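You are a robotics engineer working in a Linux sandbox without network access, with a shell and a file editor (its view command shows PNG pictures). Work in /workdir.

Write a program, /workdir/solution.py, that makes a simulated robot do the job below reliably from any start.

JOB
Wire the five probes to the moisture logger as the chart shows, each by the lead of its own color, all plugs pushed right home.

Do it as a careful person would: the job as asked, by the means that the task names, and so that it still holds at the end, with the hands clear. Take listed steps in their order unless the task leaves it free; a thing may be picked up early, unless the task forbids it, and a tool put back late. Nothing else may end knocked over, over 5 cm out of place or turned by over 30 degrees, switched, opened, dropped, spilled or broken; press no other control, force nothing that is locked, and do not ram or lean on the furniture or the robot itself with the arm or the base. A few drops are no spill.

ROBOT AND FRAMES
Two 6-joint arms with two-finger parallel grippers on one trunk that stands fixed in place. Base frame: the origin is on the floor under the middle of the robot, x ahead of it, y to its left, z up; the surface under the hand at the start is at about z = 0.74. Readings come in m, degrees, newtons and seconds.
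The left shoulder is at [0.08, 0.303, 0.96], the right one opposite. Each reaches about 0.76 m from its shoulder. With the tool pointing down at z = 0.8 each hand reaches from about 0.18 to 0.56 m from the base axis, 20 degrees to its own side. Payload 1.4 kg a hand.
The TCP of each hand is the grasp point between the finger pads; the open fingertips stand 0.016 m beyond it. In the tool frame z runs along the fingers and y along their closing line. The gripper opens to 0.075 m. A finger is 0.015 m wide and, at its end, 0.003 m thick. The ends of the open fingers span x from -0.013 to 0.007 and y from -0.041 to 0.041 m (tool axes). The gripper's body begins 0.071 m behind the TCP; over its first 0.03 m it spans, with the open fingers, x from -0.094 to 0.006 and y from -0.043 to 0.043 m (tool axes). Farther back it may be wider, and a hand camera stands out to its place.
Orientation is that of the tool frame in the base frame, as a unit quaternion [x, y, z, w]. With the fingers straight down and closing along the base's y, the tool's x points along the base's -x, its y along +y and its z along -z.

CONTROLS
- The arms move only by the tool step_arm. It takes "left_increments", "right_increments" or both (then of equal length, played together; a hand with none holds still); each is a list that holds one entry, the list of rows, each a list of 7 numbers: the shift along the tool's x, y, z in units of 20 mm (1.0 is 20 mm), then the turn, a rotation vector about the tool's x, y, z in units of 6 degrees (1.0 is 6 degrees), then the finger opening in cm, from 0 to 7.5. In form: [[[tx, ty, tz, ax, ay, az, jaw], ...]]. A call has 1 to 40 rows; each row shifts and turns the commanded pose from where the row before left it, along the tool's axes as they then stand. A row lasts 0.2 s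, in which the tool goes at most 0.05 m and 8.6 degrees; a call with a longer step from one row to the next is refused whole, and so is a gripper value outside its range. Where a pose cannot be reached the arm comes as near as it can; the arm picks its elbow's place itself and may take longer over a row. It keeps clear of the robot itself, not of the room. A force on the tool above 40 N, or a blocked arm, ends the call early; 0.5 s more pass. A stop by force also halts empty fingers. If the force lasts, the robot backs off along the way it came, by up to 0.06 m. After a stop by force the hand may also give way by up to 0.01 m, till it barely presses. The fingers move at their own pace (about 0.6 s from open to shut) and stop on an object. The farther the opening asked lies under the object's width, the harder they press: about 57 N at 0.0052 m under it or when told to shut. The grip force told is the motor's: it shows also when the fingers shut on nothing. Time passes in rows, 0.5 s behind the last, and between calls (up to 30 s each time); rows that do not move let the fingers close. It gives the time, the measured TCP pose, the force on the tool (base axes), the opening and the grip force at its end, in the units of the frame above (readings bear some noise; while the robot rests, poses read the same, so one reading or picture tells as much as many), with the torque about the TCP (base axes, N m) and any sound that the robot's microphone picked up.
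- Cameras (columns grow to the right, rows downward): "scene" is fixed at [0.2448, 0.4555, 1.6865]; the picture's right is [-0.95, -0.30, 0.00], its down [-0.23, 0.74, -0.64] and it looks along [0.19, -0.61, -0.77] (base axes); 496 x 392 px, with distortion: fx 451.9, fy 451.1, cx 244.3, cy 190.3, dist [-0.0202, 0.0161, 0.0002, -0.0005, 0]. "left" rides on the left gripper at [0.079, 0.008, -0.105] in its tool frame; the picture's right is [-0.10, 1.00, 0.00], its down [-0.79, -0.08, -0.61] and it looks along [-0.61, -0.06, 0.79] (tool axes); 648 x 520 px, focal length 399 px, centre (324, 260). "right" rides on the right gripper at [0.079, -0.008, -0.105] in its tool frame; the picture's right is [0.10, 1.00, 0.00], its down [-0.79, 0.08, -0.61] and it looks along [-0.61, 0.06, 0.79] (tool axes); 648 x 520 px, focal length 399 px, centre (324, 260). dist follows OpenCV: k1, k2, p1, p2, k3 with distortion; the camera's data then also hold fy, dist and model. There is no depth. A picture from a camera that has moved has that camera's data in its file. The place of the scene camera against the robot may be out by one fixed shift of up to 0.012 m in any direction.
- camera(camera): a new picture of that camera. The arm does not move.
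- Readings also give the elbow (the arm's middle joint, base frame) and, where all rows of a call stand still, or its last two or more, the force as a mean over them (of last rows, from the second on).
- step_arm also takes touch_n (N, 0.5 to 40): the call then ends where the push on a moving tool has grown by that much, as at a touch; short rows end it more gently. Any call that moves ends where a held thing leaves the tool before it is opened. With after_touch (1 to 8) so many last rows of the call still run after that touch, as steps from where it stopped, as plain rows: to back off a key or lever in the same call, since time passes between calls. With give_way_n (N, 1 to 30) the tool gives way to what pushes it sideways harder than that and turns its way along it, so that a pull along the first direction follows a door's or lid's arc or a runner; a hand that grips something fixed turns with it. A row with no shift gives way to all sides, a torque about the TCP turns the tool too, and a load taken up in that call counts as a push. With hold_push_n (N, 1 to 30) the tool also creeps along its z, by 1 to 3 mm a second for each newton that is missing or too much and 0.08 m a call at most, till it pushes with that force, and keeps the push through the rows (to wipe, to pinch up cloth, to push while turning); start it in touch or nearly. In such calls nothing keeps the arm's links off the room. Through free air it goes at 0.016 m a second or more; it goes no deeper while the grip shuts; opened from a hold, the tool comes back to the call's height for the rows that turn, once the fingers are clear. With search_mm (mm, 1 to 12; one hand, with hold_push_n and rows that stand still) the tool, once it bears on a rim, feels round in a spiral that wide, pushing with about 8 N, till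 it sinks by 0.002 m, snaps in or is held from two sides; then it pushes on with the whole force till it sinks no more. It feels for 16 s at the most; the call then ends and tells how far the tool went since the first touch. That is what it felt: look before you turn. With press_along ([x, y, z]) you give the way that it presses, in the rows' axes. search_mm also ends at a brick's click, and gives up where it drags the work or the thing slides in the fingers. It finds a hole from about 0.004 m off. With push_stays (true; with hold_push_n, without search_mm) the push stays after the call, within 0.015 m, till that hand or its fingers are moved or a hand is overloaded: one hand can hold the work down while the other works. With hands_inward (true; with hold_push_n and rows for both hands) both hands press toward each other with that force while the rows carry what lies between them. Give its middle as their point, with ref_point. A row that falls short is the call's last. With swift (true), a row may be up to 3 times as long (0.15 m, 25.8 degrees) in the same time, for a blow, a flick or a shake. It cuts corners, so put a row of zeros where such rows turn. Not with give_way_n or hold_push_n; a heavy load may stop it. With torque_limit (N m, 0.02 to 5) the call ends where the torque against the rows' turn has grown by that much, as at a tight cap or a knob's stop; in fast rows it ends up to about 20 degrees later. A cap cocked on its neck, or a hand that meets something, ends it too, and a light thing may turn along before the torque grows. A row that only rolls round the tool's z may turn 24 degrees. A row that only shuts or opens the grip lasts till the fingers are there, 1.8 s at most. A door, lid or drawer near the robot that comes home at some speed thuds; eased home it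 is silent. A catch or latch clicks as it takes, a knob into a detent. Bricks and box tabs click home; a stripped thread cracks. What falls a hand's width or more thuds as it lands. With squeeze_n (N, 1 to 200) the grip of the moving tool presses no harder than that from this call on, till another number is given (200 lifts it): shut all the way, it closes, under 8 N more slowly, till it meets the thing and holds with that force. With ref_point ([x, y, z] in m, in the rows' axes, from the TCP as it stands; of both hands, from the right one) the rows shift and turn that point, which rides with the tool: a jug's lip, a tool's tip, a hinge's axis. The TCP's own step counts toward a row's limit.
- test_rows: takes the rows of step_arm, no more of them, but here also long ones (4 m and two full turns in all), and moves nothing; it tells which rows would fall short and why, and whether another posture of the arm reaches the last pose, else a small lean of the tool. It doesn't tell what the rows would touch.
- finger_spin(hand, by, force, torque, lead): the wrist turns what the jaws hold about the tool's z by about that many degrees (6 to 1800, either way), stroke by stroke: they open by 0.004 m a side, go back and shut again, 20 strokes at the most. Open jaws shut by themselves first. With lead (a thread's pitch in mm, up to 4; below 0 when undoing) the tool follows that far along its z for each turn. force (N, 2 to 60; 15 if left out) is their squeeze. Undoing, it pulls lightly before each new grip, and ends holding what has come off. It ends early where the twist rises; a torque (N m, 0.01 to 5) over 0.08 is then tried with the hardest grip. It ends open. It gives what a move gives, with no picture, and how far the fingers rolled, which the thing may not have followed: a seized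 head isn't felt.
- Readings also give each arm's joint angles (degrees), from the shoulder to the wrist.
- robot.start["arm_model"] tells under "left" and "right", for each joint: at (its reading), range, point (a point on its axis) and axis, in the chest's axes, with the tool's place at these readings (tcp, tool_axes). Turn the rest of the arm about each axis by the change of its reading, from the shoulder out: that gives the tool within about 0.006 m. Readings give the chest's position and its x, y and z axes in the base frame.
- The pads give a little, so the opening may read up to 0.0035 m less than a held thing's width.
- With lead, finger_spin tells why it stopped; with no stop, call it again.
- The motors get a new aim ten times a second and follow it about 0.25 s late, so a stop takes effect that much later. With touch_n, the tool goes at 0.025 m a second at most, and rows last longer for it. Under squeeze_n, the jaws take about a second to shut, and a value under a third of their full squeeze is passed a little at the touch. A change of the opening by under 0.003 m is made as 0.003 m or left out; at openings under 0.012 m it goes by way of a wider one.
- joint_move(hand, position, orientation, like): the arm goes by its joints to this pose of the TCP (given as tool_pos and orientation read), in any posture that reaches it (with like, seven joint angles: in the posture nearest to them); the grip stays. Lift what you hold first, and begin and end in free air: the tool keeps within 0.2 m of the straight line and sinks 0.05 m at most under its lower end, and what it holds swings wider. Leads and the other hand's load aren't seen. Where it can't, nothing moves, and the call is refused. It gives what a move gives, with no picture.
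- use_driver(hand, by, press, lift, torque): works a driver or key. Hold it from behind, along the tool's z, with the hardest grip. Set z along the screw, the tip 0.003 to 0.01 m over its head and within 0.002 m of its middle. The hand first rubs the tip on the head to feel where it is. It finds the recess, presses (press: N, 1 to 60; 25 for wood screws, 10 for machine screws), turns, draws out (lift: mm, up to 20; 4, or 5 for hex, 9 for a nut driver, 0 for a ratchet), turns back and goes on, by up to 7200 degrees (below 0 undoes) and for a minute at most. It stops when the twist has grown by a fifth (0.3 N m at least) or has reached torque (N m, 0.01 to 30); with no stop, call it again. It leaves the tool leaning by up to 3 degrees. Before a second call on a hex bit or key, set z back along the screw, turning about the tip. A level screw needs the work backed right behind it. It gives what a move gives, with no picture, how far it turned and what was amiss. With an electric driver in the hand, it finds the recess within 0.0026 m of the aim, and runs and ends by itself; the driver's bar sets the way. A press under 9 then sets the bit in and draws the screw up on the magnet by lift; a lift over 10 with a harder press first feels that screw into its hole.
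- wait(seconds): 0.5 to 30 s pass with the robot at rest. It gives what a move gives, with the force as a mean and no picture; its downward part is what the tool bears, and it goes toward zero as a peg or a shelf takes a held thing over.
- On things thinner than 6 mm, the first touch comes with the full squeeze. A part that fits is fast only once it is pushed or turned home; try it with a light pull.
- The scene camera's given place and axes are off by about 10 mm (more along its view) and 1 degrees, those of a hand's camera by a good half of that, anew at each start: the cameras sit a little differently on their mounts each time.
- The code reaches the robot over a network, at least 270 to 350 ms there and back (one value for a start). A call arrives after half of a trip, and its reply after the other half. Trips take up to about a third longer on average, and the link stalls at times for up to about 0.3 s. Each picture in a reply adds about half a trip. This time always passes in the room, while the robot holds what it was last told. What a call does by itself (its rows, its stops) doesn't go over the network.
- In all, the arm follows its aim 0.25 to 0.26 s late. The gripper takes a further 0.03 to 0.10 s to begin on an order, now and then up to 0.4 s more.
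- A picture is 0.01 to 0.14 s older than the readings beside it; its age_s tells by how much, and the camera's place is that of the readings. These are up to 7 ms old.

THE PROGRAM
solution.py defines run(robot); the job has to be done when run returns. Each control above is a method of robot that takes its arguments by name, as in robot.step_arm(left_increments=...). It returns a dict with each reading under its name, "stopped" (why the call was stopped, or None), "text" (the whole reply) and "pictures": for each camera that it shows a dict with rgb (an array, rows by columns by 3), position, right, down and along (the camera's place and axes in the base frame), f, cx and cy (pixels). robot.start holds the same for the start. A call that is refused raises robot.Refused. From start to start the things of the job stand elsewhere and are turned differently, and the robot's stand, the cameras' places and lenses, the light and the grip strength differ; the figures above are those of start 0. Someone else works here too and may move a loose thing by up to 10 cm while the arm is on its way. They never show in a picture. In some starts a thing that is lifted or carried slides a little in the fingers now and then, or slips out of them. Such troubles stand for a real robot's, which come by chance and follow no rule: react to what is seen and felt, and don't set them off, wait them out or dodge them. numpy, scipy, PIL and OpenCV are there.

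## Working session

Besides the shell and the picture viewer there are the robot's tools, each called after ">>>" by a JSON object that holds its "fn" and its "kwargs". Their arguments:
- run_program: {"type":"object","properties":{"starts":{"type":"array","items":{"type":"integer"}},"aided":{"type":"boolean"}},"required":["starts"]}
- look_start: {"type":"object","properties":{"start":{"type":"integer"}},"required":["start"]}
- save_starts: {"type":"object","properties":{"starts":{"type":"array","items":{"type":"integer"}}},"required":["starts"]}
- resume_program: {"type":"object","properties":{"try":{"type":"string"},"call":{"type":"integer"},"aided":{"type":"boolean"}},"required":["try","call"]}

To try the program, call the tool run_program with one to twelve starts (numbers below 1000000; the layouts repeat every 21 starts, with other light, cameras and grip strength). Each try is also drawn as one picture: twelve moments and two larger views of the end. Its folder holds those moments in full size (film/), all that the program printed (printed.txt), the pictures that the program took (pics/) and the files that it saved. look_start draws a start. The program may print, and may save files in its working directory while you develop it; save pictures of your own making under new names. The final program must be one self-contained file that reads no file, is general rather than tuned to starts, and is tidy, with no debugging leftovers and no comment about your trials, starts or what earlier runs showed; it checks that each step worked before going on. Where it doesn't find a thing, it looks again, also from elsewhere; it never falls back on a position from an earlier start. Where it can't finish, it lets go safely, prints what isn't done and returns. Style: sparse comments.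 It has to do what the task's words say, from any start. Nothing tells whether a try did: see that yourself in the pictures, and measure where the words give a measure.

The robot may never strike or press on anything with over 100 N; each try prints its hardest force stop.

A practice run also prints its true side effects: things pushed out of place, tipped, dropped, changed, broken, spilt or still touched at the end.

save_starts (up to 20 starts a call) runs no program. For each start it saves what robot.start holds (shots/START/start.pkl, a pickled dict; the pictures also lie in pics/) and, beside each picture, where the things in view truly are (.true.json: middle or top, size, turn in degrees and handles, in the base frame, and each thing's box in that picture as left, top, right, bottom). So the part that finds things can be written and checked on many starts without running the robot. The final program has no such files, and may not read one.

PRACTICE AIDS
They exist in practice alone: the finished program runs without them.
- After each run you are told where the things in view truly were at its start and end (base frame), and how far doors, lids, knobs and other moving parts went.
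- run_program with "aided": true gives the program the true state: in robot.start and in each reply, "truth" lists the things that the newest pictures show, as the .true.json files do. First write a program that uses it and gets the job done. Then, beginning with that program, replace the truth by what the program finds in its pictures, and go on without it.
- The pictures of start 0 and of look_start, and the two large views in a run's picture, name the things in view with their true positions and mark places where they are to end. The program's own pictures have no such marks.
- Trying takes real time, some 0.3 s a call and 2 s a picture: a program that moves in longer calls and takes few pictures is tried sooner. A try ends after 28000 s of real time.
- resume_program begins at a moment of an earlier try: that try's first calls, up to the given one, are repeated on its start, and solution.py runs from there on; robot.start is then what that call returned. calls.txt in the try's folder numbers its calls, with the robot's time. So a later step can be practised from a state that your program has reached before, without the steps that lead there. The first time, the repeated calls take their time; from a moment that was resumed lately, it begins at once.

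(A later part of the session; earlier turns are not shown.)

```bash
cd /workdir; cat src/plan.py
```

```text
def hand_points():
    """Points on the shut fingers, the gripper's body and the camera (tool axes), and the finger each moves with."""
    z, flank, thick = np.array(FINGER[::-1]).T
    points = []
    for h in np.linspace(0.016, -0.054, 8):
        back = np.interp(h, z, flank)
        points += [(x, sign * np.interp(h, z, thick), h, sign)
                   for x in np.linspace(0.007, back, 2 - int(back / 0.02)) for sign in (-1, 1)]
    points += itertools.product(np.linspace(-0.094, 0.006, 6), np.linspace(-0.05, 0.05, 6), (-0.062, -0.1), [0])
    points += [(x, y, z, 0) for x, z in ((0.03, -0.085), (0.055, -0.088), (0.08, -0.09), (0.1, -0.1), (0.108, -0.125))
               for y in (-0.028, -0.01, 0.01, 0.028)]
    return np.array(points)[:, :3], np.outer(np.array(points)[:, 3], [0, 0.5, 0])


HAND, HAND_OPENS = hand_points()


def hand_at(p, R, opening):
    return p[..., None, :] + (HAND + np.multiply.outer(opening, HAND_OPENS)) @ np.swapaxes(R, -1, -2)


def hand_room(bench, points):
    return np.minimum(bench.clearance(points).min(axis=-1), points[..., HAND[:, 2] < -0.02, 2].min(axis=-1) - TABLE)


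def grasp_pose(centre, axis, radius, tilt):
    """The pose that pinches a level rod with the fingertips down on what it lies on."""
    R = np.stack([axis, np.cross(axis, UP), 0 * axis - UP], axis=-1) @ tilt
    corners = np.array([(x, y * (radius + 0.003), 0.016) for x in (-0.004, 0.007) for y in (-1, 1)])
    up = R[..., 2, :]
    depth = (radius + (up @ corners.T).min(axis=-1)) / up[..., 2]
    return centre - depth[..., None] * R[..., 2], R


def one_rod(centre, axis):
    return centre[None], axis[None], np.zeros(1)


def plan_grasp(arm, bench, rods, radius, angles):
    """The cheapest grasp of one of the rods (middles, axes, costs) at one of the angles (skew, lean, pitch, cost)."""
    centres, axes, costs = (np.repeat(part, len(angles), axis=0) for part in rods)
    tilts = np.tile(Rot.from_euler("ZXY", angles[:, :3], degrees=True).as_matrix(), (len(rods[0]), 1, 1))
    p, R = grasp_pose(centres, axes, radius, tilts)
    above = p - HOVER * R[..., 2]
    margin = np.minimum(arm.margin(p, R), arm.margin(above, R))
    costs = costs + np.tile(angles[:, 3], len(rods[0])) + 0.3 * np.maximum(10 - margin, 0)
    costs += sum(20 * (lengths(centres - centre) < 0.02) for centre in bench.tried)
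    order = np.argsort(costs)
    order = order[margin[order] > 2]
    best = Grasp(np.inf)
    for part in np.split(order, np.arange(100, len(order), 100))[:40]:
        if not len(part) or costs[part[0]] > best.cost:
            break
        for spare, penalty in ((0.018, 0), (0.011, 2)):
            opening = 2 * radius + spare + 0.014 * abs(tilts[part, 0, 1])
            low = hand_at(p[part] + 0.005 * UP * (radius == CORD_RADIUS), R[part], opening)
            room = np.minimum(hand_room(bench, low), hand_room(bench, hand_at(above[part], R[part], opening)))
            room = np.minimum(room, bench.litter_room(low[:, :8], centres[part]) + 0.002)
            total = np.where(room > 0.002, costs[part] + penalty + 600 * np.maximum(0.012 - room, 0), np.inf)
            if total.min() < best.cost:
                k = part[total.argmin()]
                best = Grasp(total.min(), arm, centres[k], axes[k], radius, tilts[k], opening[total.argmin()], angles, k // len(angles))
    return best


def plan_pivot(arm, bench, colour, held, goal, start):
    """The cheapest wall at which a plug, held at that angle to the fingers, can be levered round to the goal."""
    best = np.inf, None
    for point, inward, penalty in bench.walls():
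        cost = penalty + (30 if bench.anchor(colour) is None else 10) * norm(flat(point - start)) + bench.tug(colour, point)
        if cost < best[0]:
            p, R = (np.array(part) for part in zip(*pivot_path(point, inward, held, goal, 0, np.linspace(0, 1, 4))))
            p, R = np.vstack([p, p[:1] - 0.02 * inward, p[-1:] + 0.08 * UP]), R[[0, 1, 2, 3, 0, 3]]
            margin = arm.margin(p, R).min()
            room = hand_room(bench, hand_at(p, R, 0.013)).min() if margin > 3 else 0
            room = min(room, bench.clearance(point - 0.035 * inward) - 0.012)
            cost += 0.3 * max(10 - margin, 0) + 400 * max(0.008 - room, 0)
            if room > 0.002 and cost < best[0]:
                best = cost, (point, inward)
    return best


def leaning(toward, lean):
    """The camera on that side, the fingers pointing down and away from it."""
    return frame(-UP * np.cos(np.radians(lean)) - toward * np.sin(np.radians(lean)), toward)


def pivot_path(point, inward, held, goal, overlap, stages):
    """Poses that carry the pinch up and toward a wall, round the pin's tip, which stays at that point of it."""
    poses = []
    for u in stages:
        slope = np.radians(30 + 55 * u)
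        R = leaning(inward, (held - 60) * (1 - u) + (goal - 10) * u)
        pinch = point + inward * (overlap * min(0.3 + 5 * u, 1) - LEVER * np.cos(slope))
        poses.append((pinch + UP * LEVER * (1.1 * np.sin(slope) - 0.05) - R @ PINCH, R))
    return poses


def plan_seat(arm, bench, hole, plug, trail):
    """The cost and the axes of the best way to hold a plug (tip and axis in the tool's axes) upright over a hole."""
    upright = frame(-UP, unit(arm.base - flat(hole))) @ frame(plug[1], np.array([1.0, 0, 0])).T
    rolls = np.arange(-100, 101, 10)
    R = turns(UP, np.radians(rolls)) @ upright
    p = hole - R @ plug[0]
    margin = np.minimum(arm.margin(p + 0.04 * UP, R), arm.margin(p - 0.04 * UP, R))
    room = bench.clearance(hand_at(p - PIN_LENGTH * UP, R, 0.024)[:, HAND[:, 2] < -0.02]).min(axis=-1)
    costs = abs(rolls) / 60 + 2 * (1 + R[:, :, 0] @ trail) + 0.3 * np.maximum(15 - margin, 0) + 300 * np.maximum(0.02 - room, 0)
    costs[(margin < 2) | (room < 0.002)] = np.inf
    return costs.min(), R[costs.argmin()]


def held_at(angle):
    """The tip and the axis, in the tool's axes, of a plug that points so many degrees away from the fingers."""
    axis = turn([0, np.radians(angle), 0]) @ UP
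    return PINCH + (LEVER - 0.002) * axis, axis


def gripped(grasp):
    return held_at(np.sign(grasp.tilt[0, 0]) * np.degrees(np.arccos(grasp.tilt[0, 2])))


def grasp_angles(skews, leans, pitches, lean_scale, best_pitch=0):
    angles = np.array(list(itertools.product(skews, leans, pitches)), float)
    skew, lean, pitch = angles.T
    return np.column_stack([angles, (5 + abs(lean) / 2) * abs(np.sin(np.radians(skew))) + (lean / lean_scale) ** 2 + abs(pitch - best_pitch) / 15])


ANY_SKEW = (0, 20, -20, 40, -40, 180, 160, -160, 140, -140)
CORD_ANGLES = grasp_angles(ANY_SKEW, (0, 8, -8, 15, -15), (0, 12, -12, 24, -24, -36, -44), 8)
PLUG_ANGLES = grasp_angles(ANY_SKEW, (0, 8, -8, 16, -16, 24, -24, 31, -31), (0, 12, -12, 24, -24, -33, -41, 31), 12)
PIN_FIRST_ANGLES = grasp_angles((0, 12, -12, 25, -25), (0, 6, -6, 12, -12), (-15, -8, 0, 8, 15, 22), 6, 12)


def roll_of(arm):
    p, R = arm.pose()
    return roll_to(arm, p, turn(np.cross(-UP, R[:, 2])).T @ R[:, 0])


def roll_to(arm, p, toward):
    """The roll, within the wrist's range, that turns the camera from the base's side to that side."""
    inward = unit(arm.base - flat(p))
    return np.clip(np.arctan2(np.cross(inward, toward)[2], inward @ toward), -1.88, 1.88)


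def hanging_pose(arm, p, roll):
    """The pose at p, or nearer to the base if need be, that leans away from the base no more than it must."""
    inward = unit(arm.base - flat(p))
    R = turns(np.cross(UP, inward), np.radians(np.arange(121))) @ frame(-UP, turn(UP * roll) @ inward)
    for back in np.arange(0, 0.3, 0.01):
        margin = arm.margin(p + back * inward, R)
        if margin.max() > 4:
            break
    return p + back * inward, R[np.minimum(margin, 12).argmax()]


def glide(arm, start, end, count):
    """Hanging poses from one point and roll to another, starting and ending gently."""
    shares = 0.5 - 0.5 * np.cos(np.linspace(0, np.pi, count + 1)[1:])
    return [hanging_pose(arm, x[:3], x[3]) for x in np.r_[start] + np.outer(shares, np.r_[end] - np.r_[start])]


def dangling(arm, point, roll, plug):
    """The hanging pose at which the cord of a held plug comes down from that point."""
    return hanging_pose(arm, point + 0.06 * flat(hanging_pose(arm, point, roll)[1] @ plug[1]), roll)


def overreach(arm, points):
    return 200 * np.maximum(lengths(points - arm.kin.point[1]) - 0.71, 0)


def lanes(bench, length, gaps, skews, straights=(1,)):
    """Lines of points that lead away from the logger's ends; after a straight part they bend away from the robot."""
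    middle, along = bench.boxes()[0][:2]
    back = np.cross(UP, along)
    sign, gap, shift, skew, straight = np.array(list(itertools.product(
        (-1, 1), gaps, np.linspace(-0.06, 0.06, 9), skews, straights))).T[..., None, None]
    bend = np.radians(skew) + np.clip((np.arange(0, length, LANE_STEP)[:, None] - straight) / 0.07, 0, 1.7)
    steps = LANE_STEP * (sign * np.cos(bend) * along + np.sin(bend) * back)
    tips = middle + sign * (0.12 + gap) * along + shift * back + TABLE * UP
    return tips + np.cumsum(steps, axis=1) - steps


def spot_costs(bench, colour, lines, seats):
    """How awkward it is to plug in a plug that lies pin first at the start of each line.

    seats tells for each arm how awkward the plug's hole is.
    """
    tips, outs, beds = lines[:, 0], (lines[:, 1] - lines[:, 0]) / LANE_STEP, (lines[:, :2] + lines[:, 1:3]) / 2
    tilts = Rot.from_euler("ZY", [(skew, 10) for skew in (0, 20, -20)], degrees=True).as_matrix()
    poses = [grasp_pose(tips + LEVER * outs + PLUG_RADIUS * UP, -outs, PLUG_RADIUS, tilt) for tilt in tilts]
    costs = np.min([min(seat, 30) + np.clip(12 - 0.6 * np.max([arm.margin(*pose) for pose in poses], axis=0), 0, 20)
                    for arm, seat in seats.items()], axis=0)
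    costs += 300 * shortfall(bench.footing(beds).min(axis=1), 0.06)
    costs += 300 * shortfall(bench.lead_room(colour, beds).min(axis=1), 0.035)
    return costs + 30 * lengths(flat(tips - bench.hole(colour, "port"))) + 15 * lengths(flat(tips - bench.hole(colour, "probe")))


def resting_pose(arm, bench, line, plug):
    """The pose and the roll that put a held plug, or else a cord, down at the start of a line; None if there are none."""
    out = unit(line[1] - line[0])
    toward = np.cross(UP, out) * np.sign(out[1]) if plug is None else -out * np.sign(plug[1][0])
    place = line[0] + LEVER * out + 0.02 * UP
    roll = roll_to(arm, place, toward)
    p, R = hanging_pose(arm, place, roll)
    if plug is not None:
        ends = np.array([plug[0], plug[0] - 0.014 * plug[1], plug[0] - 0.045 * plug[1], [0, 0, 0.016]]) @ R[2]
        p[2] = TABLE - np.min(ends - [0, 0.005, 0.005, 0.001])
    if (norm(flat(p - place)) < 0.005 and R[:, 0] @ toward > 0.7 and arm.margin(np.array([p, p + 0.08 * UP]), R).min() > 2
            and hand_room(bench, hand_at(p, R, 0.024)) > 0.004):
        return (p, R), roll
    return None


def plan_place(arm, bench, colour, plug, seats):
    """The best way to put the loose plug of a lead down beside the logger when the other is in."""
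    lines = lanes(bench, 0.2, (0.05, 0.08, 0.12, 0.17, 0.23), range(-75, 76, 25))
    costs = spot_costs(bench, colour, lines, seats) + 60 * shortfall(bench.mapped(bench.ground, lines[:, 3:]).min(axis=1), 0.11)
    best = Lay(np.inf)
    for k in np.argsort(costs):
        if costs[k] > best.cost:
            break
        cost = costs[k] + bench.tug(colour, lines[k, 2])
        rest = resting_pose(arm, bench, lines[k], plug) if cost < best.cost else None
        if rest and cost + 30 * (1 + rest[0][1][2, 2]) < best.cost:
            best = Lay(cost + 30 * (1 + rest[0][1][2, 2]), [rest[0]], rest[1], lines[k, :2])
    return best


def plan_lay(arm, bench, colour, plug, seats):
    """The best way to lay out a whole lead that hangs by one plug, or else by its cord, along the table's front."""
    lines = lanes(bench, LEAD_LENGTH, (0.04, 0.06, 0.09), (-12, 0, 12), (0.2, 0.26, 0.32, 0.38, 0.44))
    slopes = lines + np.outer(LANE_STEP * np.arange(lines.shape[1]) - 0.045, UP)
    costs = spot_costs(bench, colour, lines, seats) + overreach(arm, slopes).max(axis=1) / 2
    for weight, room, wanted in ((300, bench.mapped(bench.ground, lines), 0.08), (200, bench.clearance(lines[:, 3:]), 0.04),
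                                 (200, bench.lead_room(colour, lines), 0.04)):
        costs += weight * shortfall(room.min(axis=1), wanted + 0.03 * (plug is None))
    for k in np.argsort(costs)[:200]:
        rest = resting_pose(arm, bench, lines[k], plug)
        if rest:
            pose, roll = rest
            poses = [hanging_pose(arm, p, roll) if plug is None else dangling(arm, p, roll, plug) for p in slopes[k, :3:-1]]
            return Lay(costs[k], poses + [pose], roll, lines[k])
    return Lay(np.inf)


def beds(bench, colour, end):
    """Lines round one hole of a lead on which its other plug may come to rest: their costs, points and ways out."""
    outs = circle(1.0, 180)
    lines = at_height(bench.hole(colour, end), TABLE) + np.linspace(0.27, 0.42, 6)[:, None] * outs[:, None]
    room = np.minimum(bench.clearance(lines), bench.mapped(bench.ground, lines) - 0.01)
    costs = 300 * shortfall(room.min(axis=1), 0.08) + 200 * shortfall(bench.lead_room(colour, lines).min(axis=1), 0.04)
    costs += 50 * np.maximum(lines[:, 3, 0] - bench.logger[0] - 0.05, 0)
    costs += sum(1.5 * (outs @ unit(flat(bench.hole(*key) - bench.hole(colour, end))) > 0.9) for key in bench.seated)
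    return costs + 15 * lengths(flat(lines[:, 3] - bench.hole(colour, other(end)))), lines, outs


def plan_trail(arm, bench, colour, end, plug):
    """The best way to bring a lead that hangs by one plug down to that plug's hole, the rest trailing on the table."""
    costs, lines, outs = beds(bench, colour, end)
    costs += overreach(arm, lines[:, -1] + 0.45 * UP)
    k, hole = costs.argmin(), bench.hole(colour, end)
    roll = roll_to(arm, hole, -outs[k])
    poses = [dangling(arm, p, roll, plug) for p in np.linspace(lines[k, -1] + 0.45 * UP, hole + 0.12 * UP, 14)]
    return Lay(costs[k], poses, roll, lines[k])


def plan_draw(arm, bench, colour, end, way, side):
    """The best way to lay out the loose plug of a lead whose other plug is in, with the cord held so far from that.

    The loose end leaves the fingers on that side of the tool's x.
    """
    best, foot = Lay(np.inf), at_height(bench.anchor(colour), TABLE)
    for cost, line, out in sorted(zip(*beds(bench, colour, other(end))), key=lambda bed: bed[0])[:40]:
        place = foot + (way - 0.11) * out + 0.035 * UP
        roll = roll_to(arm, place, side * out)
        p, R = hanging_pose(arm, place, roll)
        while hand_room(bench, hand_at(p, R, 0.024)) < 0.01:
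            p = p + 0.01 * UP
        cost += 100 * norm(p - place) + 30 * (1 + R[2, 2])
        if cost < best.cost:
            best = Lay(cost, [hanging_pose(arm, foot + (way - 0.06) * out + 0.15 * UP, roll), (p, R)], roll, line)
    return best


def cord_rods(bench, cord, axes, way, others, best_way):
    """Where a traced cord may be pinched: level rods that point along it, their costs, and the way to each."""
    offsets, further = cord - cord[:, None], way - way[:, None]
    near = lengths(offsets) < 0.02
    sense = np.sum(near * further * np.sum(offsets * axes[:, None], axis=2), axis=1)
    level = flat(axes) * np.where(sense < 0, -1, 1)[:, None]
    room = np.minimum(bench.clearance(cord), cord[:, 2] - TABLE)
    centres = cord - np.outer(np.minimum(room - CORD_RADIUS, 0.012), UP)
    costs = 80 * abs(way - best_way) + 15 * axes[:, 2] ** 2 + 15 * np.any(near & (abs(further) > 0.06), axis=1)
    costs += 1500 * shortfall(distances(centres, others), 0.025)
    some = np.unique(np.rint(cord / 0.015), axis=0, return_index=True)[1]
    return (centres[some], level[some] / lengths(level[some])[:, None], costs[some]), way[some]
```

```bash
cd /workdir; sed -n 1,290p src/job.py
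```

```text
class Unfinished(Exception):
    pass


class Job:
    def __init__(self, robot):
        self.robot = robot
        self.arms = [Arm(robot, side) for side in ("left", "right")]
        self.bench = Bench()
        self.busy = None

    def park(self, arm):
        outward = heading(60 * arm.sign)
        p = arm.base + 0.3 * outward + 1.05 * UP
        arm.travel(p, arm.upright(p, -outward, 25))

    def use(self, arm):
        if self.busy not in (None, arm):
            self.park(self.busy)
            arm.settle()
        self.busy = arm
        return arm

    def nearest(self, point):
        return min(self.arms, key=lambda arm: norm(arm.base - flat(point)) - 0.06 * (arm is self.busy))

    def glance(self, target, distance=0.3, roll=0, arm=None, jaw=7.5):
        """A picture from above the target, or None if no arm gets there."""
        arm = arm or self.nearest(target)
        inward = unit(arm.base - flat(target))
        for lean, extra in sorted(itertools.product(range(0, 55, 6), range(-100, 101, 20)),
                                  key=lambda c: c[0] + abs(c[1]) / 2):
            R = arm.upright(target, turn(UP * np.radians(roll + extra)) @ inward, lean)
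            eye, axes = arm.eye(np.zeros(3), R)
            sight = axes @ unit([0, -0.3, 1])
            p = target - sight * max(distance, (0.9 + eye[2] - target[2]) / max(-sight[2], 0.3)) - eye
            if arm.margin(p, R) > 4:
                arm.jaw = jaw
                self.use(arm).travel(p, R)
                return arm.look()
        return None

    def survey(self):
        """Find the logger, the probes, the table's rim and the leads, and calibrate both arms on the way."""
        bench, sights, tips = self.bench, [], []

        def note(view):
            if view is not None:
                sights.append((view, find_rings(view), find_sockets(view), []))

        self.use(self.arms[1])
        for arm in self.arms:
            for bearing, radius, lean in ((50, 0.3, 3), (30, 0.42, 10), (0, 0.42, 10), (0, 0.23, 0),
                                          (-40, 0.29, 3), (-32, 0.42, 10)):
                outward = heading(bearing * arm.sign)
                p = arm.base + radius * outward + UP
                self.use(arm).travel(p, arm.upright(p, -outward, lean))
                note(arm.look())
        for attempt in range(6):
            points = max((view.on_plane(rings, PORT_Z) for view, rings, *_ in sights[::-1]),
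                         key=lambda points: len(points) + 10 * (row_of_ports(points) is not None))
            if row_of_ports(points) is not None:
                bench.set_ports(points[row_of_ports(points)])
                break
            if len(points):
                note(self.glance(np.median(points, axis=0), 0.36, (0, 40, -40)[attempt % 3]))
        else:
            raise Unfinished("the logger was not found")
        ports = bench.ports()
        main = self.nearest(ports[2])
        for arm in sorted(self.arms, key=lambda arm: arm is main):
            if arm is main:
                shots = [(ports[0], 0.24, 70), (ports[1], 0.22, 10), (ports[2] + [0.06, 0, 0], 0.32, 0),
                         (ports[3], 0.22, -20), (ports[4], 0.24, -75)]
            else:
                end = ports[0 if arm.sign > 0 else 4]
                shots = [(end + [0.05, 0, 0], 0.3, 50), (end, 0.28, 0), (end + [0.1, 0.1 * arm.sign, 0], 0.28, -60)]
            for shot in [(ports[2] + [0.1, 0.48 * arm.sign, 0], 0.38, 0)] + shots:
                note(self.glance(*shot, arm))
            own = [view for view, *_ in sights if view.arm is arm]
            pixels = find_fingertips(own)
            if pixels is not None:
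                tips.append((own[0], pixels))
        bench.guess_sockets(sights)
        for loose in (True, False):
            bench.calibrate(self.arms, tips, sights, loose)
        views = [view for view, *_ in sights]
        bench.map_table(views)
        for colour in COLOURS:
            bench.plugs[colour] = merge_plugs(views, colour, bench)
            for view, _, _, plugs in sights:
                plugs += [(colour, view.project(centre)) for centre, *_ in find_plugs(view, colour, bench)]
        bench.calibrate(self.arms, tips, sights, False)
        bench.map_table(views)
        lid = bench.lid()
        bench.lid_pattern = pattern(max(views, key=lambda view: view.shows(lid).mean() - norm(view.origin - ports[2]) / 2), lid)
        for colour in COLOURS:
            bench.plugs[colour] = merge_plugs(views, colour, bench)
            bench.cords[colour] = trace_cord(find_cord(views, colour, bench, TABLE + 0.009, 0.6), None)[0]
            bench.places[colour] = [centre for centre, _ in bench.plugs[colour]] or list(bench.cords[colour][::50])
        for view in views:
            bench.note(view)
        self.study_chart(main)

    def study_chart(self, arm):
        for aside, lean in itertools.product((0, 0.15, -0.15, 0.3, -0.3), (38, 46)):
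            outward = unit(flat(self.bench.ports()[2]) + [0.4, aside, 0] - arm.base)
            p = arm.base + 0.36 * outward + 1.05 * UP
            arm.jaw = 0
            self.use(arm).travel(p, arm.upright(p, -outward, lean))
            self.bench.wiring = read_chart(arm.look())
            if self.bench.wiring:
                return
        raise Unfinished("the chart could not be read")

    def inspect(self, target, distance=0.3, rolls=(0,), jaw=7.5):
        views = list(filter(None, (self.glance(target, distance, roll, None, jaw) for roll in rolls)))
        for view in views:
            self.bench.note(view)
        return views

    def spot_plugs(self, colour, views):
        bench = self.bench
        bench.plugs[colour] = merge_plugs(views, colour, bench)[:2 if bench.anchor(colour) is None else 1]
        bench.places[colour] = [centre for centre, _ in bench.plugs[colour]] or bench.places[colour]
        log('located', colour, *[str(c * 1000) + str(a[:2] * 100) for c, a in bench.plugs[colour]], len(views), 'views', views and true_all(views[0], colour, self))
        return views

    def locate(self, colour):
        """Look for the loose plugs of a lead where they are expected."""
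        views = []
        for target in self.bench.places[colour]:
            if not any(self.bench.shown(view, target + circle(0.04, 8)).mean() > 0.7 for view in views):
                views += self.inspect(target)
        return self.spot_plugs(colour, views)

    def search(self, colour):
        """Follow the cord of a lead in pictures from three sides: from where it is expected, else all over the table."""
        bench, views, visited = self.bench, [], []
        anchor, known, middle = bench.anchor(colour), bench.places[colour], at_height(bench.ports()[2], TABLE)
        if anchor is None:
            grid = [middle + [x, y, 0] for x in (0, 0.27) for y in np.arange(-0.5, 0.51, 0.25)]
            targets = known + sorted(grid, key=lambda place: norm(place - (known + [middle])[0]))
        else:
            targets = [anchor + 0.25 * (place - anchor) for place in known[:1]] + [anchor] + known + list(anchor + circle(0.15, 4))
        while targets and (anchor is None or len(views) < 9):
            target = targets.pop(0)
            if distances(flat(target), visited) < 0.08:
                continue
            visited.append(flat(target))
            first = self.inspect(target, 0.38, (0,), 0)
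            if first and cord_mask(first[0], colour).sum() > 150:
                views = views[-6:] + first + self.inspect(target, 0.38, (80, -80), 0)
                cord, _, way = trace_cord(find_cord(views, colour, bench), anchor)
                log('  traced', colour, [view.n for view in views], len(way), way.max(initial=0).round(2))
                if way.max(initial=0) > (0.25 if anchor is None else 0.38):
                    break
                targets[:0] = cord[np.argsort(way)[-1:]]
        return self.spot_plugs(colour, views)

    def seats(self, colour, end):
        """For each arm: the cost of plugging into that hole, and the best angle between the plug and the fingers."""
        hole = self.bench.hole(colour, end)
        return {arm: min((plan_seat(arm, self.bench, hole, held_at(angle), heading(0))[0] + (angle - 22) / 3, angle)
                         for angle in (22, 28, 34, 40)) for arm in self.arms}

    def plan_plugging(self, colour, end):
        """The best way to pick up a plug of a lead and to stand it up for that hole: cost, grasp and angle."""
        bench, best = self.bench, (np.inf, None, None)
        for arm, (seat, goal) in self.seats(colour, end).items():
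            for centre, axis in bench.plugs[colour]:
                grasp = plan_grasp(arm, bench, one_rod(centre, axis), PLUG_RADIUS, PIN_FIRST_ANGLES)
                if seat + grasp.cost < best[0]:
                    cost = seat + grasp.cost + plan_pivot(arm, bench, colour, angle_of(gripped(grasp)), goal, centre)[0]
                    log('    option', arm.side, centre * 1000, 'seat', round(seat, 1), goal, 'grasp', round(grasp.cost, 1), 'all', round(cost, 1))
                    if cost < best[0]:
                        best = cost, grasp, goal
        return best

    def plan_put_down(self, arm, colour, end, plug):
        seats = {picker: cost for picker, (cost, _) in self.seats(colour, end).items()}
        return (plan_lay if self.bench.anchor(colour) is None else plan_place)(arm, self.bench, colour, plug, seats)

    def plan_by_plug(self, colour, end):
        """The best grasp of a plug for moving a lead."""
        best = np.inf, Grasp(np.inf)
        for arm, (centre, axis) in itertools.product(self.arms, self.bench.plugs[colour]):
            grasp = plan_grasp(arm, self.bench, one_rod(centre, axis), PLUG_RADIUS, PLUG_ANGLES)
            if grasp.cost < best[0]:
                cost = grasp.cost + self.plan_put_down(arm, colour, end, gripped(grasp)).cost
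                log('  by plug', arm.side, centre * 1000, *np.round([grasp.cost, cost], 1))
                if cost < best[0]:
                    best = cost, grasp
        return best[1]

    def plan_by_cord(self, colour, end, views):
        """The best grasp of the cord for moving a lead, the way along the cord to it, and how to lay the lead out."""
        bench, anchor, best = self.bench, self.bench.anchor(colour), (np.inf, Grasp(np.inf), None, None)
        cord, axes, way = trace_cord(find_cord(views, colour, bench), anchor)
        if len(cord):
            bench.cords[colour] = cord
            others = [find_cord(views, c, bench) for c in COLOURS if c != colour]
            rods, ways = cord_rods(bench, cord, axes, way, others, way.max() / 2 if anchor is None else 0.34)
            for arm in self.arms:
                grasp = plan_grasp(arm, bench, rods, CORD_RADIUS, CORD_ANGLES)
                if grasp.arm:
                    lay = (self.plan_put_down(arm, colour, end, None) if anchor is None else
                           plan_draw(arm, bench, colour, end, ways[grasp.which], np.sign(grasp.tilt[0, 0])))
                    log('  by cord', arm.side, grasp.centre * 1000, *np.round([grasp.cost, lay.cost, ways[grasp.which]], 2))
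                    if grasp.cost + lay.cost < best[0]:
                        best = grasp.cost + lay.cost, grasp, ways[grasp.which], lay
        return best[1:]

    def sight_rod(self, view, colour, grasp, cord):
        """The middle and the axis of the plug or the piece of cord that is about to be grasped, or None."""
        if grasp.radius == CORD_RADIUS:
            across = np.cross(UP, grasp.axis)
            shift = cord_shift(view, colour, grasp.centre + cord, across)
            return None if shift is None else (grasp.centre + shift * across, grasp.axis)
        seen = [plug[:2] for plug in find_plugs(view, colour, self.bench)
                if plug[1] @ grasp.axis > 0.7 and norm(plug[0] - grasp.centre) < 0.02]
        return min(seen, key=lambda plug: norm(plug[0] - grasp.centre), default=None)

    def approach(self, grasp, colour):
        """Come down over a plug or a cord, looking at it twice. Gives the grasp as it then stands, or None."""
        arm, cord = self.use(grasp.arm), self.bench.cords[colour] - grasp.centre
        arm.settle()
        for gap, go in ((HOVER, arm.travel), (0.024, arm.move)):
            p, R = grasp_pose(grasp.centre, grasp.axis, grasp.radius, grasp.tilt)
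            arm.jaw = 100 * grasp.opening
            go(p - gap * R[:, 2], R)
            view = arm.look()
            seen = self.sight_rod(view, colour, grasp, cord[lengths(cord - 0.006 * UP) < 0.02])
            log('  seen', view.n, seen and ((seen[0] - grasp.centre) * 1000, seen[1][:2] * 100))
            if seen:
                grasp = grasp._replace(centre=seen[0], axis=seen[1])
            elif gap == HOVER and view.shows(grasp.centre + np.outer([-0.022, 0, 0.022], grasp.axis)).all():
                return None
            if arm.margin(*grasp_pose(grasp.centre, grasp.axis, grasp.radius, grasp.tilt)) < -1:
                again = plan_grasp(arm, self.bench, one_rod(grasp.centre, grasp.axis), grasp.radius, grasp.angles)
                log('! replan', round(again.cost, 1))
                if again.arm is None or again.tilt[0, 0] * grasp.tilt[0, 0] < 0:
                    return None
                grasp = again
        return grasp

    def pinch(self, grasp):
        """Set the fingers down round a plug or a cord, shut them and lift it. False if they then hold nothing."""
        arm, plug = grasp.arm, grasp.radius == PLUG_RADIUS
        p, R = grasp_pose(grasp.centre, grasp.axis, grasp.radius, grasp.tilt)
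        p = p - 0.002 * grasp.axis * plug
        arm.move(p - 0.014 * R[:, 2], R, rest=1)
        if norm(np.cross(arm.pose()[0] - p, R[:, 2])) > 0.002:
            arm.inch(arm.joints(p - 0.012 * R[:, 2], R) - arm.q - arm.slack, 2)
        arm.move(p - 0.004 * UP, R, 0.006)
        if arm.pose()[0][2] < p[2] - 0.002:
            arm.move(p - 0.01 * UP, R, 0.006, 1)
        for _ in range(3 if grasp.centre[2] < TABLE + 0.008 else 0):
            if arm.rise(-0.004 - 0.004 * (abs(R[2, 1]) > 0.2)) > -0.002:
                break
        log('  off', R.T @ (arm.pose()[0] - p) * 1000)
        arm.grip(0, squeeze_n=20)
        arm.grip(0, 2, squeeze_n=200 if plug else 8)
        if arm.holds(grasp.radius):
            arm.move(p - (HOVER if plug else 0.02) * R[:, 2], R, 0.015)
        log('  holds', arm.holds(grasp.radius), arm.opening)
        return arm.holds(grasp.radius)

    def pick_up(self, planned, colour):
        """Take a lead by a plug or by its cord. Gives the grasp as it was made, or None."""
        log('grasp', planned.arm.side, planned.radius, planned.centre * 1000, 'cost', round(planned.cost, 1), Rot.from_matrix(planned.tilt).as_euler('ZXY', degrees=True), planned.opening)
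        bench, grasp = self.bench, self.approach(planned, colour)
        if grasp and self.pinch(grasp):
            bench.expect(colour, *bench.places[colour])
            grasp.arm.tether = bench.anchor(colour)
            return grasp
        bench.tried.append(planned.centre)
        if grasp:
            self.let_go(grasp.arm)
        return None

    def let_go(self, arm):
        arm.held = arm.tether = None
        arm.grip(2.4)
        p, R = arm.pose()
        arm.move(p + 0.05 * UP, R, 0.012, 0)

    def leave(self, arm, colour, places):
```

```bash
cd /workdir; sed -n 290,600p src/job.py; cat dg.py lg.py nv.py
```

```text
    def leave(self, arm, colour, places):
        """Let go of a lead, which is to lie at these places, or else somewhere under the hand."""
        self.bench.expect(colour, *([arm.tip()] + self.bench.places[colour][:2] if places is None else places))
        self.let_go(arm)

    def convey(self, arm, radius, *stages):
        """Follow lists of poses one after the other. False as soon as the lead is lost."""
        for poses in stages:
            arm.follow([pose for a, b in zip([arm.pose()] + poses, poses) for pose in arm.line(a, b, 0.022)], 4)
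            if not arm.holds(radius):
                log('! LOST')
                return False
        return True

    def hoist(self, arm, radius, lay):
        """Lift a loose lead till it hangs clear of everything, swing it over and let it down."""
        p, first = arm.pose()[0] + 0.08 * UP, lay.poses[0][0]
        top, over = (hanging_pose(arm, at_height(point, HOIST_Z), lay.roll)[0] for point in (p, first))
        log('hoist', lay.line[0] * 1000, lay.line[-1] * 1000, round(lay.cost, 1), np.degrees([roll_of(arm), lay.roll]))
        return self.convey(arm, radius, glide(arm, (p, roll_of(arm)), (at_height(p, HOIST_Z), lay.roll), 16),
                           glide(arm, (top, lay.roll), (over, lay.roll), int(8 + 45 * norm(over - top))),
                           glide(arm, (over, lay.roll), (first, lay.roll), 8), lay.poses)

    def draw_out(self, arm, anchor, way, lay):
        """Lift the held cord round its seated plug, neither taut nor slack, and lay the loose plug down."""
        reach, dome = way - 0.055, []
        ends = (np.r_[arm.pose()[0], roll_of(arm)], np.r_[lay.poses[0][0], lay.roll])
        for *point, roll in np.linspace(*ends, 24):
            offset = flat(point - anchor)
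            offset *= min(0.8 * reach / max(norm(offset), 0.01), 1)
            dome.append(hanging_pose(arm, anchor + offset + np.sqrt(reach ** 2 - offset @ offset) * UP, roll))
        log('draw', lay.line[3] * 1000, round(lay.cost, 1), np.degrees([ends[0][3], lay.roll]))
        return self.convey(arm, CORD_RADIUS, dome, lay.poses)

    def put_down(self, arm, colour, end, plug):
        """Lay the plug that the arm may still hold beside the logger."""
        lay = self.plan_put_down(arm, colour, end, plug) if arm.holds(PLUG_RADIUS) else Lay(np.inf)
        log('put down', round(lay.cost, 1), lay.poses and (lay.line[0] * 1000, (lay.line[0] - lay.line[1])[:2] * 4000))
        done = False
        if lay.poses and self.bench.anchor(colour) is None:
            done = self.hoist(arm, PLUG_RADIUS, lay)
        elif lay.poses:
            (p, R), = lay.poses
            done = (arm.travel(p + lay.line[1] - lay.line[0] + 0.06 * UP, R) and arm.move(p + 0.02 * UP, R, rest=0)
                    and arm.move(p, R, 0.008))
        self.leave(arm, colour, lay.line[1:2] if done else None)

    def move_by_plug(self, colour, end, planned):
        grasp = self.pick_up(planned, colour)
        if grasp:
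            self.put_down(grasp.arm, colour, end, gripped(grasp))

    def move_by_cord(self, colour, planned, way, lay):
        arm, anchor = planned.arm, self.bench.anchor(colour)
        if not self.pick_up(planned, colour):
            return
        if anchor is None:
            self.leave(arm, colour, lay.line[[9, 14]] if self.hoist(arm, CORD_RADIUS, lay) else None)
        else:
            self.leave(arm, colour, lay.line[3:4] if self.draw_out(arm, anchor, way, lay) else None)

    def sight_plug(self, arm, colour):
        """How the plug sits in the fingers, looked at from more than one place if need be; None if it is gone."""
        for _ in range(3):
            if not arm.holds(PLUG_RADIUS):
                break
            plug = find_held(arm.look(), colour)
            if plug is not None:
                return plug
            p, R = arm.pose()
            arm.move(p + 0.03 * UP + 0.03 * unit(arm.base - flat(p)), R)
        return None

    def stand_up(self, arm, colour, held, goal):
        """Lever the loosely held plug against a wall until it points nearly along the fingers."""
        plug = find_held(arm.look(), colour, held - 8, held + 8) or held_at(held)
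        for stroke in range(3):
            wall = plan_pivot(arm, self.bench, colour, held, goal, arm.pose()[0])[1]
            if wall is None or not arm.holds(PLUG_RADIUS):
                return False
            point, inward = wall
            log('wall', point * 1000, inward[:2] * 100)
            path = functools.partial(pivot_path, point - 0.003 * stroke * UP, inward, held, goal)
            (p, R), stage, angle = path(0, [0])[0], 0, held
            overlap = 0.013 + 0.005 * stroke - (norm(plug[0] - PINCH) + 0.002 - LEVER) / 2
            go = arm.move if stroke and norm(arm.pose()[0] - p) < 0.1 else arm.travel
            if not (go(p - 0.02 * inward + 0.05 * UP, R) and arm.move(p - 0.015 * inward, R, rest=0)):
                return False
            arm.grip(0, 2, squeeze_n=5)
            while angle > goal + 4 and stage < (1.3 if angle < 90 else 0.99) and arm.holds(PLUG_RADIUS):
                step = np.clip((angle - goal) / 80, 0.05, 0.2) if stage else 0.6
                if not arm.follow(path(overlap, np.linspace(stage, stage + step, int(step / 0.07) + 2))):
                    break
                stage += step
                log('  stage', round(stage, 2))
                plug = find_held(arm.look(), colour, -10, 54)
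                angle = 90 if plug is None else angle_of(plug)
            p, R = arm.pose()
            arm.move(p - 0.02 * inward, R, 0.01, 0)
            arm.grip(0, 2, squeeze_n=200)
            arm.move(p - 0.04 * inward + 0.05 * UP, R)
            plug = self.sight_plug(arm, colour)
            if plug is None or angle_of(plug) < goal + 15:
                break
            held = max(angle_of(plug), 60)
        arm.held = plug
        return plug is not None and 3 < angle_of(plug) < 50

    def sight_hole(self, arm, colour, end, trail):
        """Hold the plug upright over its hole. Gives the hole's place and the pattern round it, or None."""
        bench = self.bench
        for attempt in range(4):
            hole = bench.hole(colour, end)
            cost, R = plan_seat(arm, bench, hole, arm.held, turn(UP * (0, 0, 1.2, -1.2)[attempt]) @ trail)
            if cost == np.inf or not arm.travel(hole + 0.022 * UP - R @ arm.held[0], R):
                return None
            view, angle = arm.look(), angle_of(arm.held)
            bench.note(view)
            plug = find_held(view, colour, -10, 54)
            if plug is not None and plug[2] > arm.held[2] - 0.3:
                arm.held = plug
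            if abs(angle_of(arm.held) - angle) > 2.5 and not attempt:
                continue
            seen = find_hole(view, hole, 0.012) if norm(bench.hole(colour, end) - hole) < 0.008 else None
            log('  hole', view.n, None if seen is None else (seen - hole) * 1000, 'seat', round(cost, 1), true_held(view, colour))
            if seen is not None:
                grid = level_grid(seen, 0, (0.018, 0.018), 0.0003)
                return seen, pattern(view, grid, lengths(grid - seen) < 0.002 + (PORT_RADIUS if end == "port" else SOCKET_RADIUS))
            arm.move(hole + 0.12 * UP - R @ arm.held[0], R)
            bench.note(arm.look())
        return None

    def insert(self, arm, colour, end, trail):
        """Set the pin down, see how far off the hole it is and set it down again, till it sinks in; then push it home."""
        sighted = self.sight_hole(arm, colour, end, trail)
        if sighted is None:
            return False
        hole, patch = sighted
        R = arm.pose()[1]
        away = unit(flat(hole - arm.eye(*arm.pose())[0]))
        aside = np.cross(UP, away)

        def offset():
            view = arm.look()
            score, shift = match(pattern(view, level_grid(hole, 0, (0.028, 0.028), 0.0003)), patch)
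            miss = view.on_plane(view.project(arm.tip()), hole[2]) - hole - 0.0003 * np.r_[shift, 0]
            log('  offset', view.n, np.array([miss @ away, miss @ aside]) * 1000, 'score', round(float(score), 2), 'shift', shift * 0.3, 'tip', (arm.tip() - hole) * 1000, true_held(view, colour))
            return miss

        arc, target = arm.jacobian()[:, 1], hole + 0.003 * away + 0.002 * aside
        arm.move(target + 0.01 * arc / arc[2] - R @ arm.held[0], R, 0.008)
        arm.snapped, level, near = False, None, 0
        for _ in range(12):
            if not arm.holds(PLUG_RADIUS):
                return False
            if level:
                arm.steer(target)
            arm.touch_down(level or hole[2], bool(level))
            miss, z = offset(), arm.tip()[2]
            level = z if level is None or abs(z - level - 0.001) < 0.003 or z > level else level
            if abs(miss @ aside) < 0.0025 and miss @ away < 0.0025:
                if 0.0006 < norm(miss) < 0.0025:
                    arm.press(-4 * UP - 2 * unit(miss))
                arm.press(-12 * UP, 3)
                log('  pressed', round((arm.tip()[2] - level) * 1000, 1))
                if arm.snapped or (arm.tip()[2] < level - 0.0035 and offset() @ away < -0.003):
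                    return self.push_home(arm, hole, away)
                arm.press(-UP, 2)
                miss = offset()
                if arm.tip()[2] < level - 0.0015 and miss @ away < -0.0025:
                    return self.push_home(arm, hole, away)
                near += norm(miss) < 0.0012
            target = arm.tip() - miss + 0.0004 * min(near, 4) * turn(UP * 2.4 * near) @ away
            arm.rise(level + 0.005 - arm.tip()[2] + 0.01 * (miss @ away < -0.006))
        return False

    def push_home(self, arm, hole, away):
        """Push ever harder, rocking the plug if it sticks, until it snaps in."""
        p, R = arm.pose()
        pivot, aside = hole - 0.004 * UP, np.cross(UP, away)
        rocks = [(0, 0)] * 4 + [(3, 0), (-3, 0), (0, 3), (0, -3), (6, 0), (-6, 0), (0, 6), (0, -6)] + [(0, 0)] * 3
        for force, (a, b) in zip((16, 19, 22, 25) + (24,) * 8 + (28, 32, 36), rocks):
            if arm.snapped or not arm.holds(PLUG_RADIUS):
                break
            tilt = turn(np.radians(a) * aside + np.radians(b) * away)
            arm.press(-force * UP, 2, arm.joints(pivot + tilt @ (p - pivot), tilt @ R) if a or b else None)
            if not a and not b:
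                p, R = arm.pose()
            log('  push', force, a, b, arm.snapped)
        arm.press(0 * UP, 2)
        log('  pushed', arm.snapped)
        return arm.snapped

    def seat(self, arm, colour, end, trail):
        """Insert the held plug; if that fails, see anew how it sits in the fingers and try once more."""
        for _ in range(2):
            if self.insert(arm, colour, end, trail):
                return True
            p, R = arm.pose()
            arm.move(p + 0.03 * UP, R, 0.006, 0)
            plug = self.sight_plug(arm, colour)
            if plug is None or not 3 < angle_of(plug) < 50:
                break
            arm.held = plug
        return False

    def plug_in(self, colour, end, planned, goal):
        arm, bench, grasp = planned.arm, self.bench, self.pick_up(planned, colour)
        if grasp is None:
            return
        trail, places = heading(0), []
        ready = self.stand_up(arm, colour, angle_of(gripped(grasp)), goal)
        if ready and bench.anchor(colour) is None:
            lay = plan_trail(arm, bench, colour, end, arm.held)
            trail, places = unit(lay.line[1] - lay.line[0]), [lay.line[3]]
            ready = self.hoist(arm, PLUG_RADIUS, lay)
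        if ready and self.seat(arm, colour, end, trail):
            bench.seated.add((colour, end))
            bench.tried.clear()
            log('SEATED', colour, end)
            self.leave(arm, colour, places)
        else:
            log('FAILED', colour, end)
            self.put_down(arm, colour, end, arm.held or gripped(grasp))

    def advance(self, colour, end, limit):
        """Plug in if the cost of that is under the limit; else bring the lead to a better place and return False."""
        for look in (self.locate, self.search):
            views = look(colour)
            cost, grasp, goal = self.plan_plugging(colour, end)
            log('plan', colour, end, round(cost, 1))
            if cost < limit:
                self.plug_in(colour, end, grasp, goal)
                return True
            grasp = self.plan_by_plug(colour, end)
            if grasp.cost < 18:
                break
        else:
            cord, way, lay = self.plan_by_cord(colour, end, views)
            if cord.cost + 10 < grasp.cost:
                self.move_by_cord(colour, cord, way, lay)
                return False
        if grasp.arm:
            self.move_by_plug(colour, end, grasp)
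        return False

    def open_ends(self, colour):
        return [end for end in ENDS if (colour, end) not in self.bench.seated]

    def wire(self, colour):
        moves = 0
        for _ in range(10):
            if not self.open_ends(colour) or moves > 5:
                break
            checkpoint(self)
            moves = 0 if self.advance(colour, self.open_ends(colour)[0], 14 + 5 * moves) else moves + 1


def run(robot):
    job = Job(Spy(robot)) if not RESUME else restore(robot)
    try:
        if not job.bench.wiring:
            job.survey()
        for colour in ("yellow", "blue", "green", "red", "white"):
            job.wire(colour)
        job.inspect(job.bench.ports()[2] + [0.06, 0, 0], 0.3, (0, 60, -60), 0)
        job.park(job.busy)
        print("open:", [(colour, end) for colour in COLOURS for end in job.open_ends(colour)])
    except Unfinished as reason:
        print("Not finished:", reason)
    finally:
        dump(job)
import sys,re,glob
def nums(s): return [float(x) for x in re.findall(r'-?\d+\.?\d*(?:e-?\d+)?',s)]
for run in sys.argv[1:]:
  for d in sorted(glob.glob(f'runs/{run}*')) if not run[-1].isdigit() or '_' not in run else [f'runs/{run}']:
    print('==',d); line=''; off=0; pushes=[]
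    for l in open(d+'/log.txt'):
        l=l.rstrip(); t=l.strip()
        if l.startswith('#'):
            if 'stopped' in l: line+=f' STOP@{l.split()[0][1:]}'
            elif 'reach' in l: line+=f' REACH@{l.split()[0][1:]}'
            continue
        if t.startswith('CHECKPOINT'):
            if line: print(line)
            line=t.split()[1]; off=0
        elif t.startswith('located'):
            a=t.split('TRUE')[0]; P=re.findall(r'\[([^\]]*)\]\[([^\]]*)\]',a)
            import math
            line+=' '+t.split()[1][0]+' '+''.join('(%d,%d>%d)'%(*nums(p)[:2],math.degrees(math.atan2(*nums(q)[::-1]))) for p,q in P)+'v'+re.search(r'(\d+) views',t).group(1)
        elif t.startswith('plan'): line+=' '+t.split()[2]+':'+t.split()[3]
        elif t.startswith('grasp'): w=t.split(); line+=' G'+w[1][0].upper()+('c' if w[2]=='0.002' else '')+'%s'%str([int(x) for x in nums(t.split('cost')[1])[1:4]]).replace(' ','')
        elif t.startswith('off '): line+='%s'%str([int(round(x)) for x in nums(t)]).replace(' ','')
        elif t.startswith('holds False'): line+=' MISS'
        elif t.startswith('put down'): n=nums(t); line+=' put'+(str([int(x) for x in n[1:3]]).replace(' ','') if len(n)>2 else ' NONE')
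        elif t.startswith('hoist'): line+=' HO'
        elif t.startswith('draw'): line+=' DRAW'
        elif t.startswith('traced'): line+=' tr'+t.split()[-1]
        elif t.startswith('seen') and 'None' in t: line+=' unseen'
        elif t.startswith('wall'): line+=' W'
        elif t.startswith('held'): line+=' %d'%nums(t)[1]+('?' if 0<float(re.search(r'score (\S+)',t).group(1))<6.5 else '')
        elif t.startswith('not held'): line+=' notheld'
        elif t.startswith('hole'): line+=' H'+('-' if 'None' in t else ''); line+=('t'+re.search(r'tilt (\d+)',t).group(1) if 'tilt' in t else '')
        elif t.startswith('offset'): line+='.'
        elif t.startswith('push '): line+='p'
        elif t.split()[0] in('SEATED','FAILED'): line+=' '+t.split()[0]
        elif t.startswith('SOCKET'): line+=' sock'
        elif t.startswith('LOGGER'): line+=' logger'
        elif t.startswith('!'): line+=' '+t
    print(line)
import sys,re
run,a,b=sys.argv[1],int(sys.argv[2]),int(sys.argv[3]); on=False
for l in open(f'runs/{run}/log.txt'):
    m=re.match(r'#(\d+)',l)
    if m: on=a<=int(m.group(1))<=b
    if on and not l.startswith('  lid') and not l.startswith('    option') and not (' pic ' in l and len(sys.argv)<5):
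        l=re.sub(r' t \d+\.\d','',l); l=re.sub(r'\[ +','[',re.sub(r' +',' ',l)).replace('. ',' ').replace('.]',']')
        print(l.rstrip()[:150])
from dev import *
# nv.py run:n ... : the first picture at or after call n
ims=[];labels=[]
for a in sys.argv[1:]:
    if ':' not in a: continue
    run,ns=a.split(':'); run=run.replace('.','_start')
    N=[d['n'] for d in pickle.load(open(f'runs/{run}/state.pkl','rb'))['views']]
    want={min(n for n in N if n>=int(x)) for x in ns.split(',')}
    job,V=load(run,want)
    for v in V: ims.append(bgr(v)[:400,64:584]); labels.append(f'{run[9:]}:{v.n}')
mont(ims,'v/a.png',3,0.85,labels)
```

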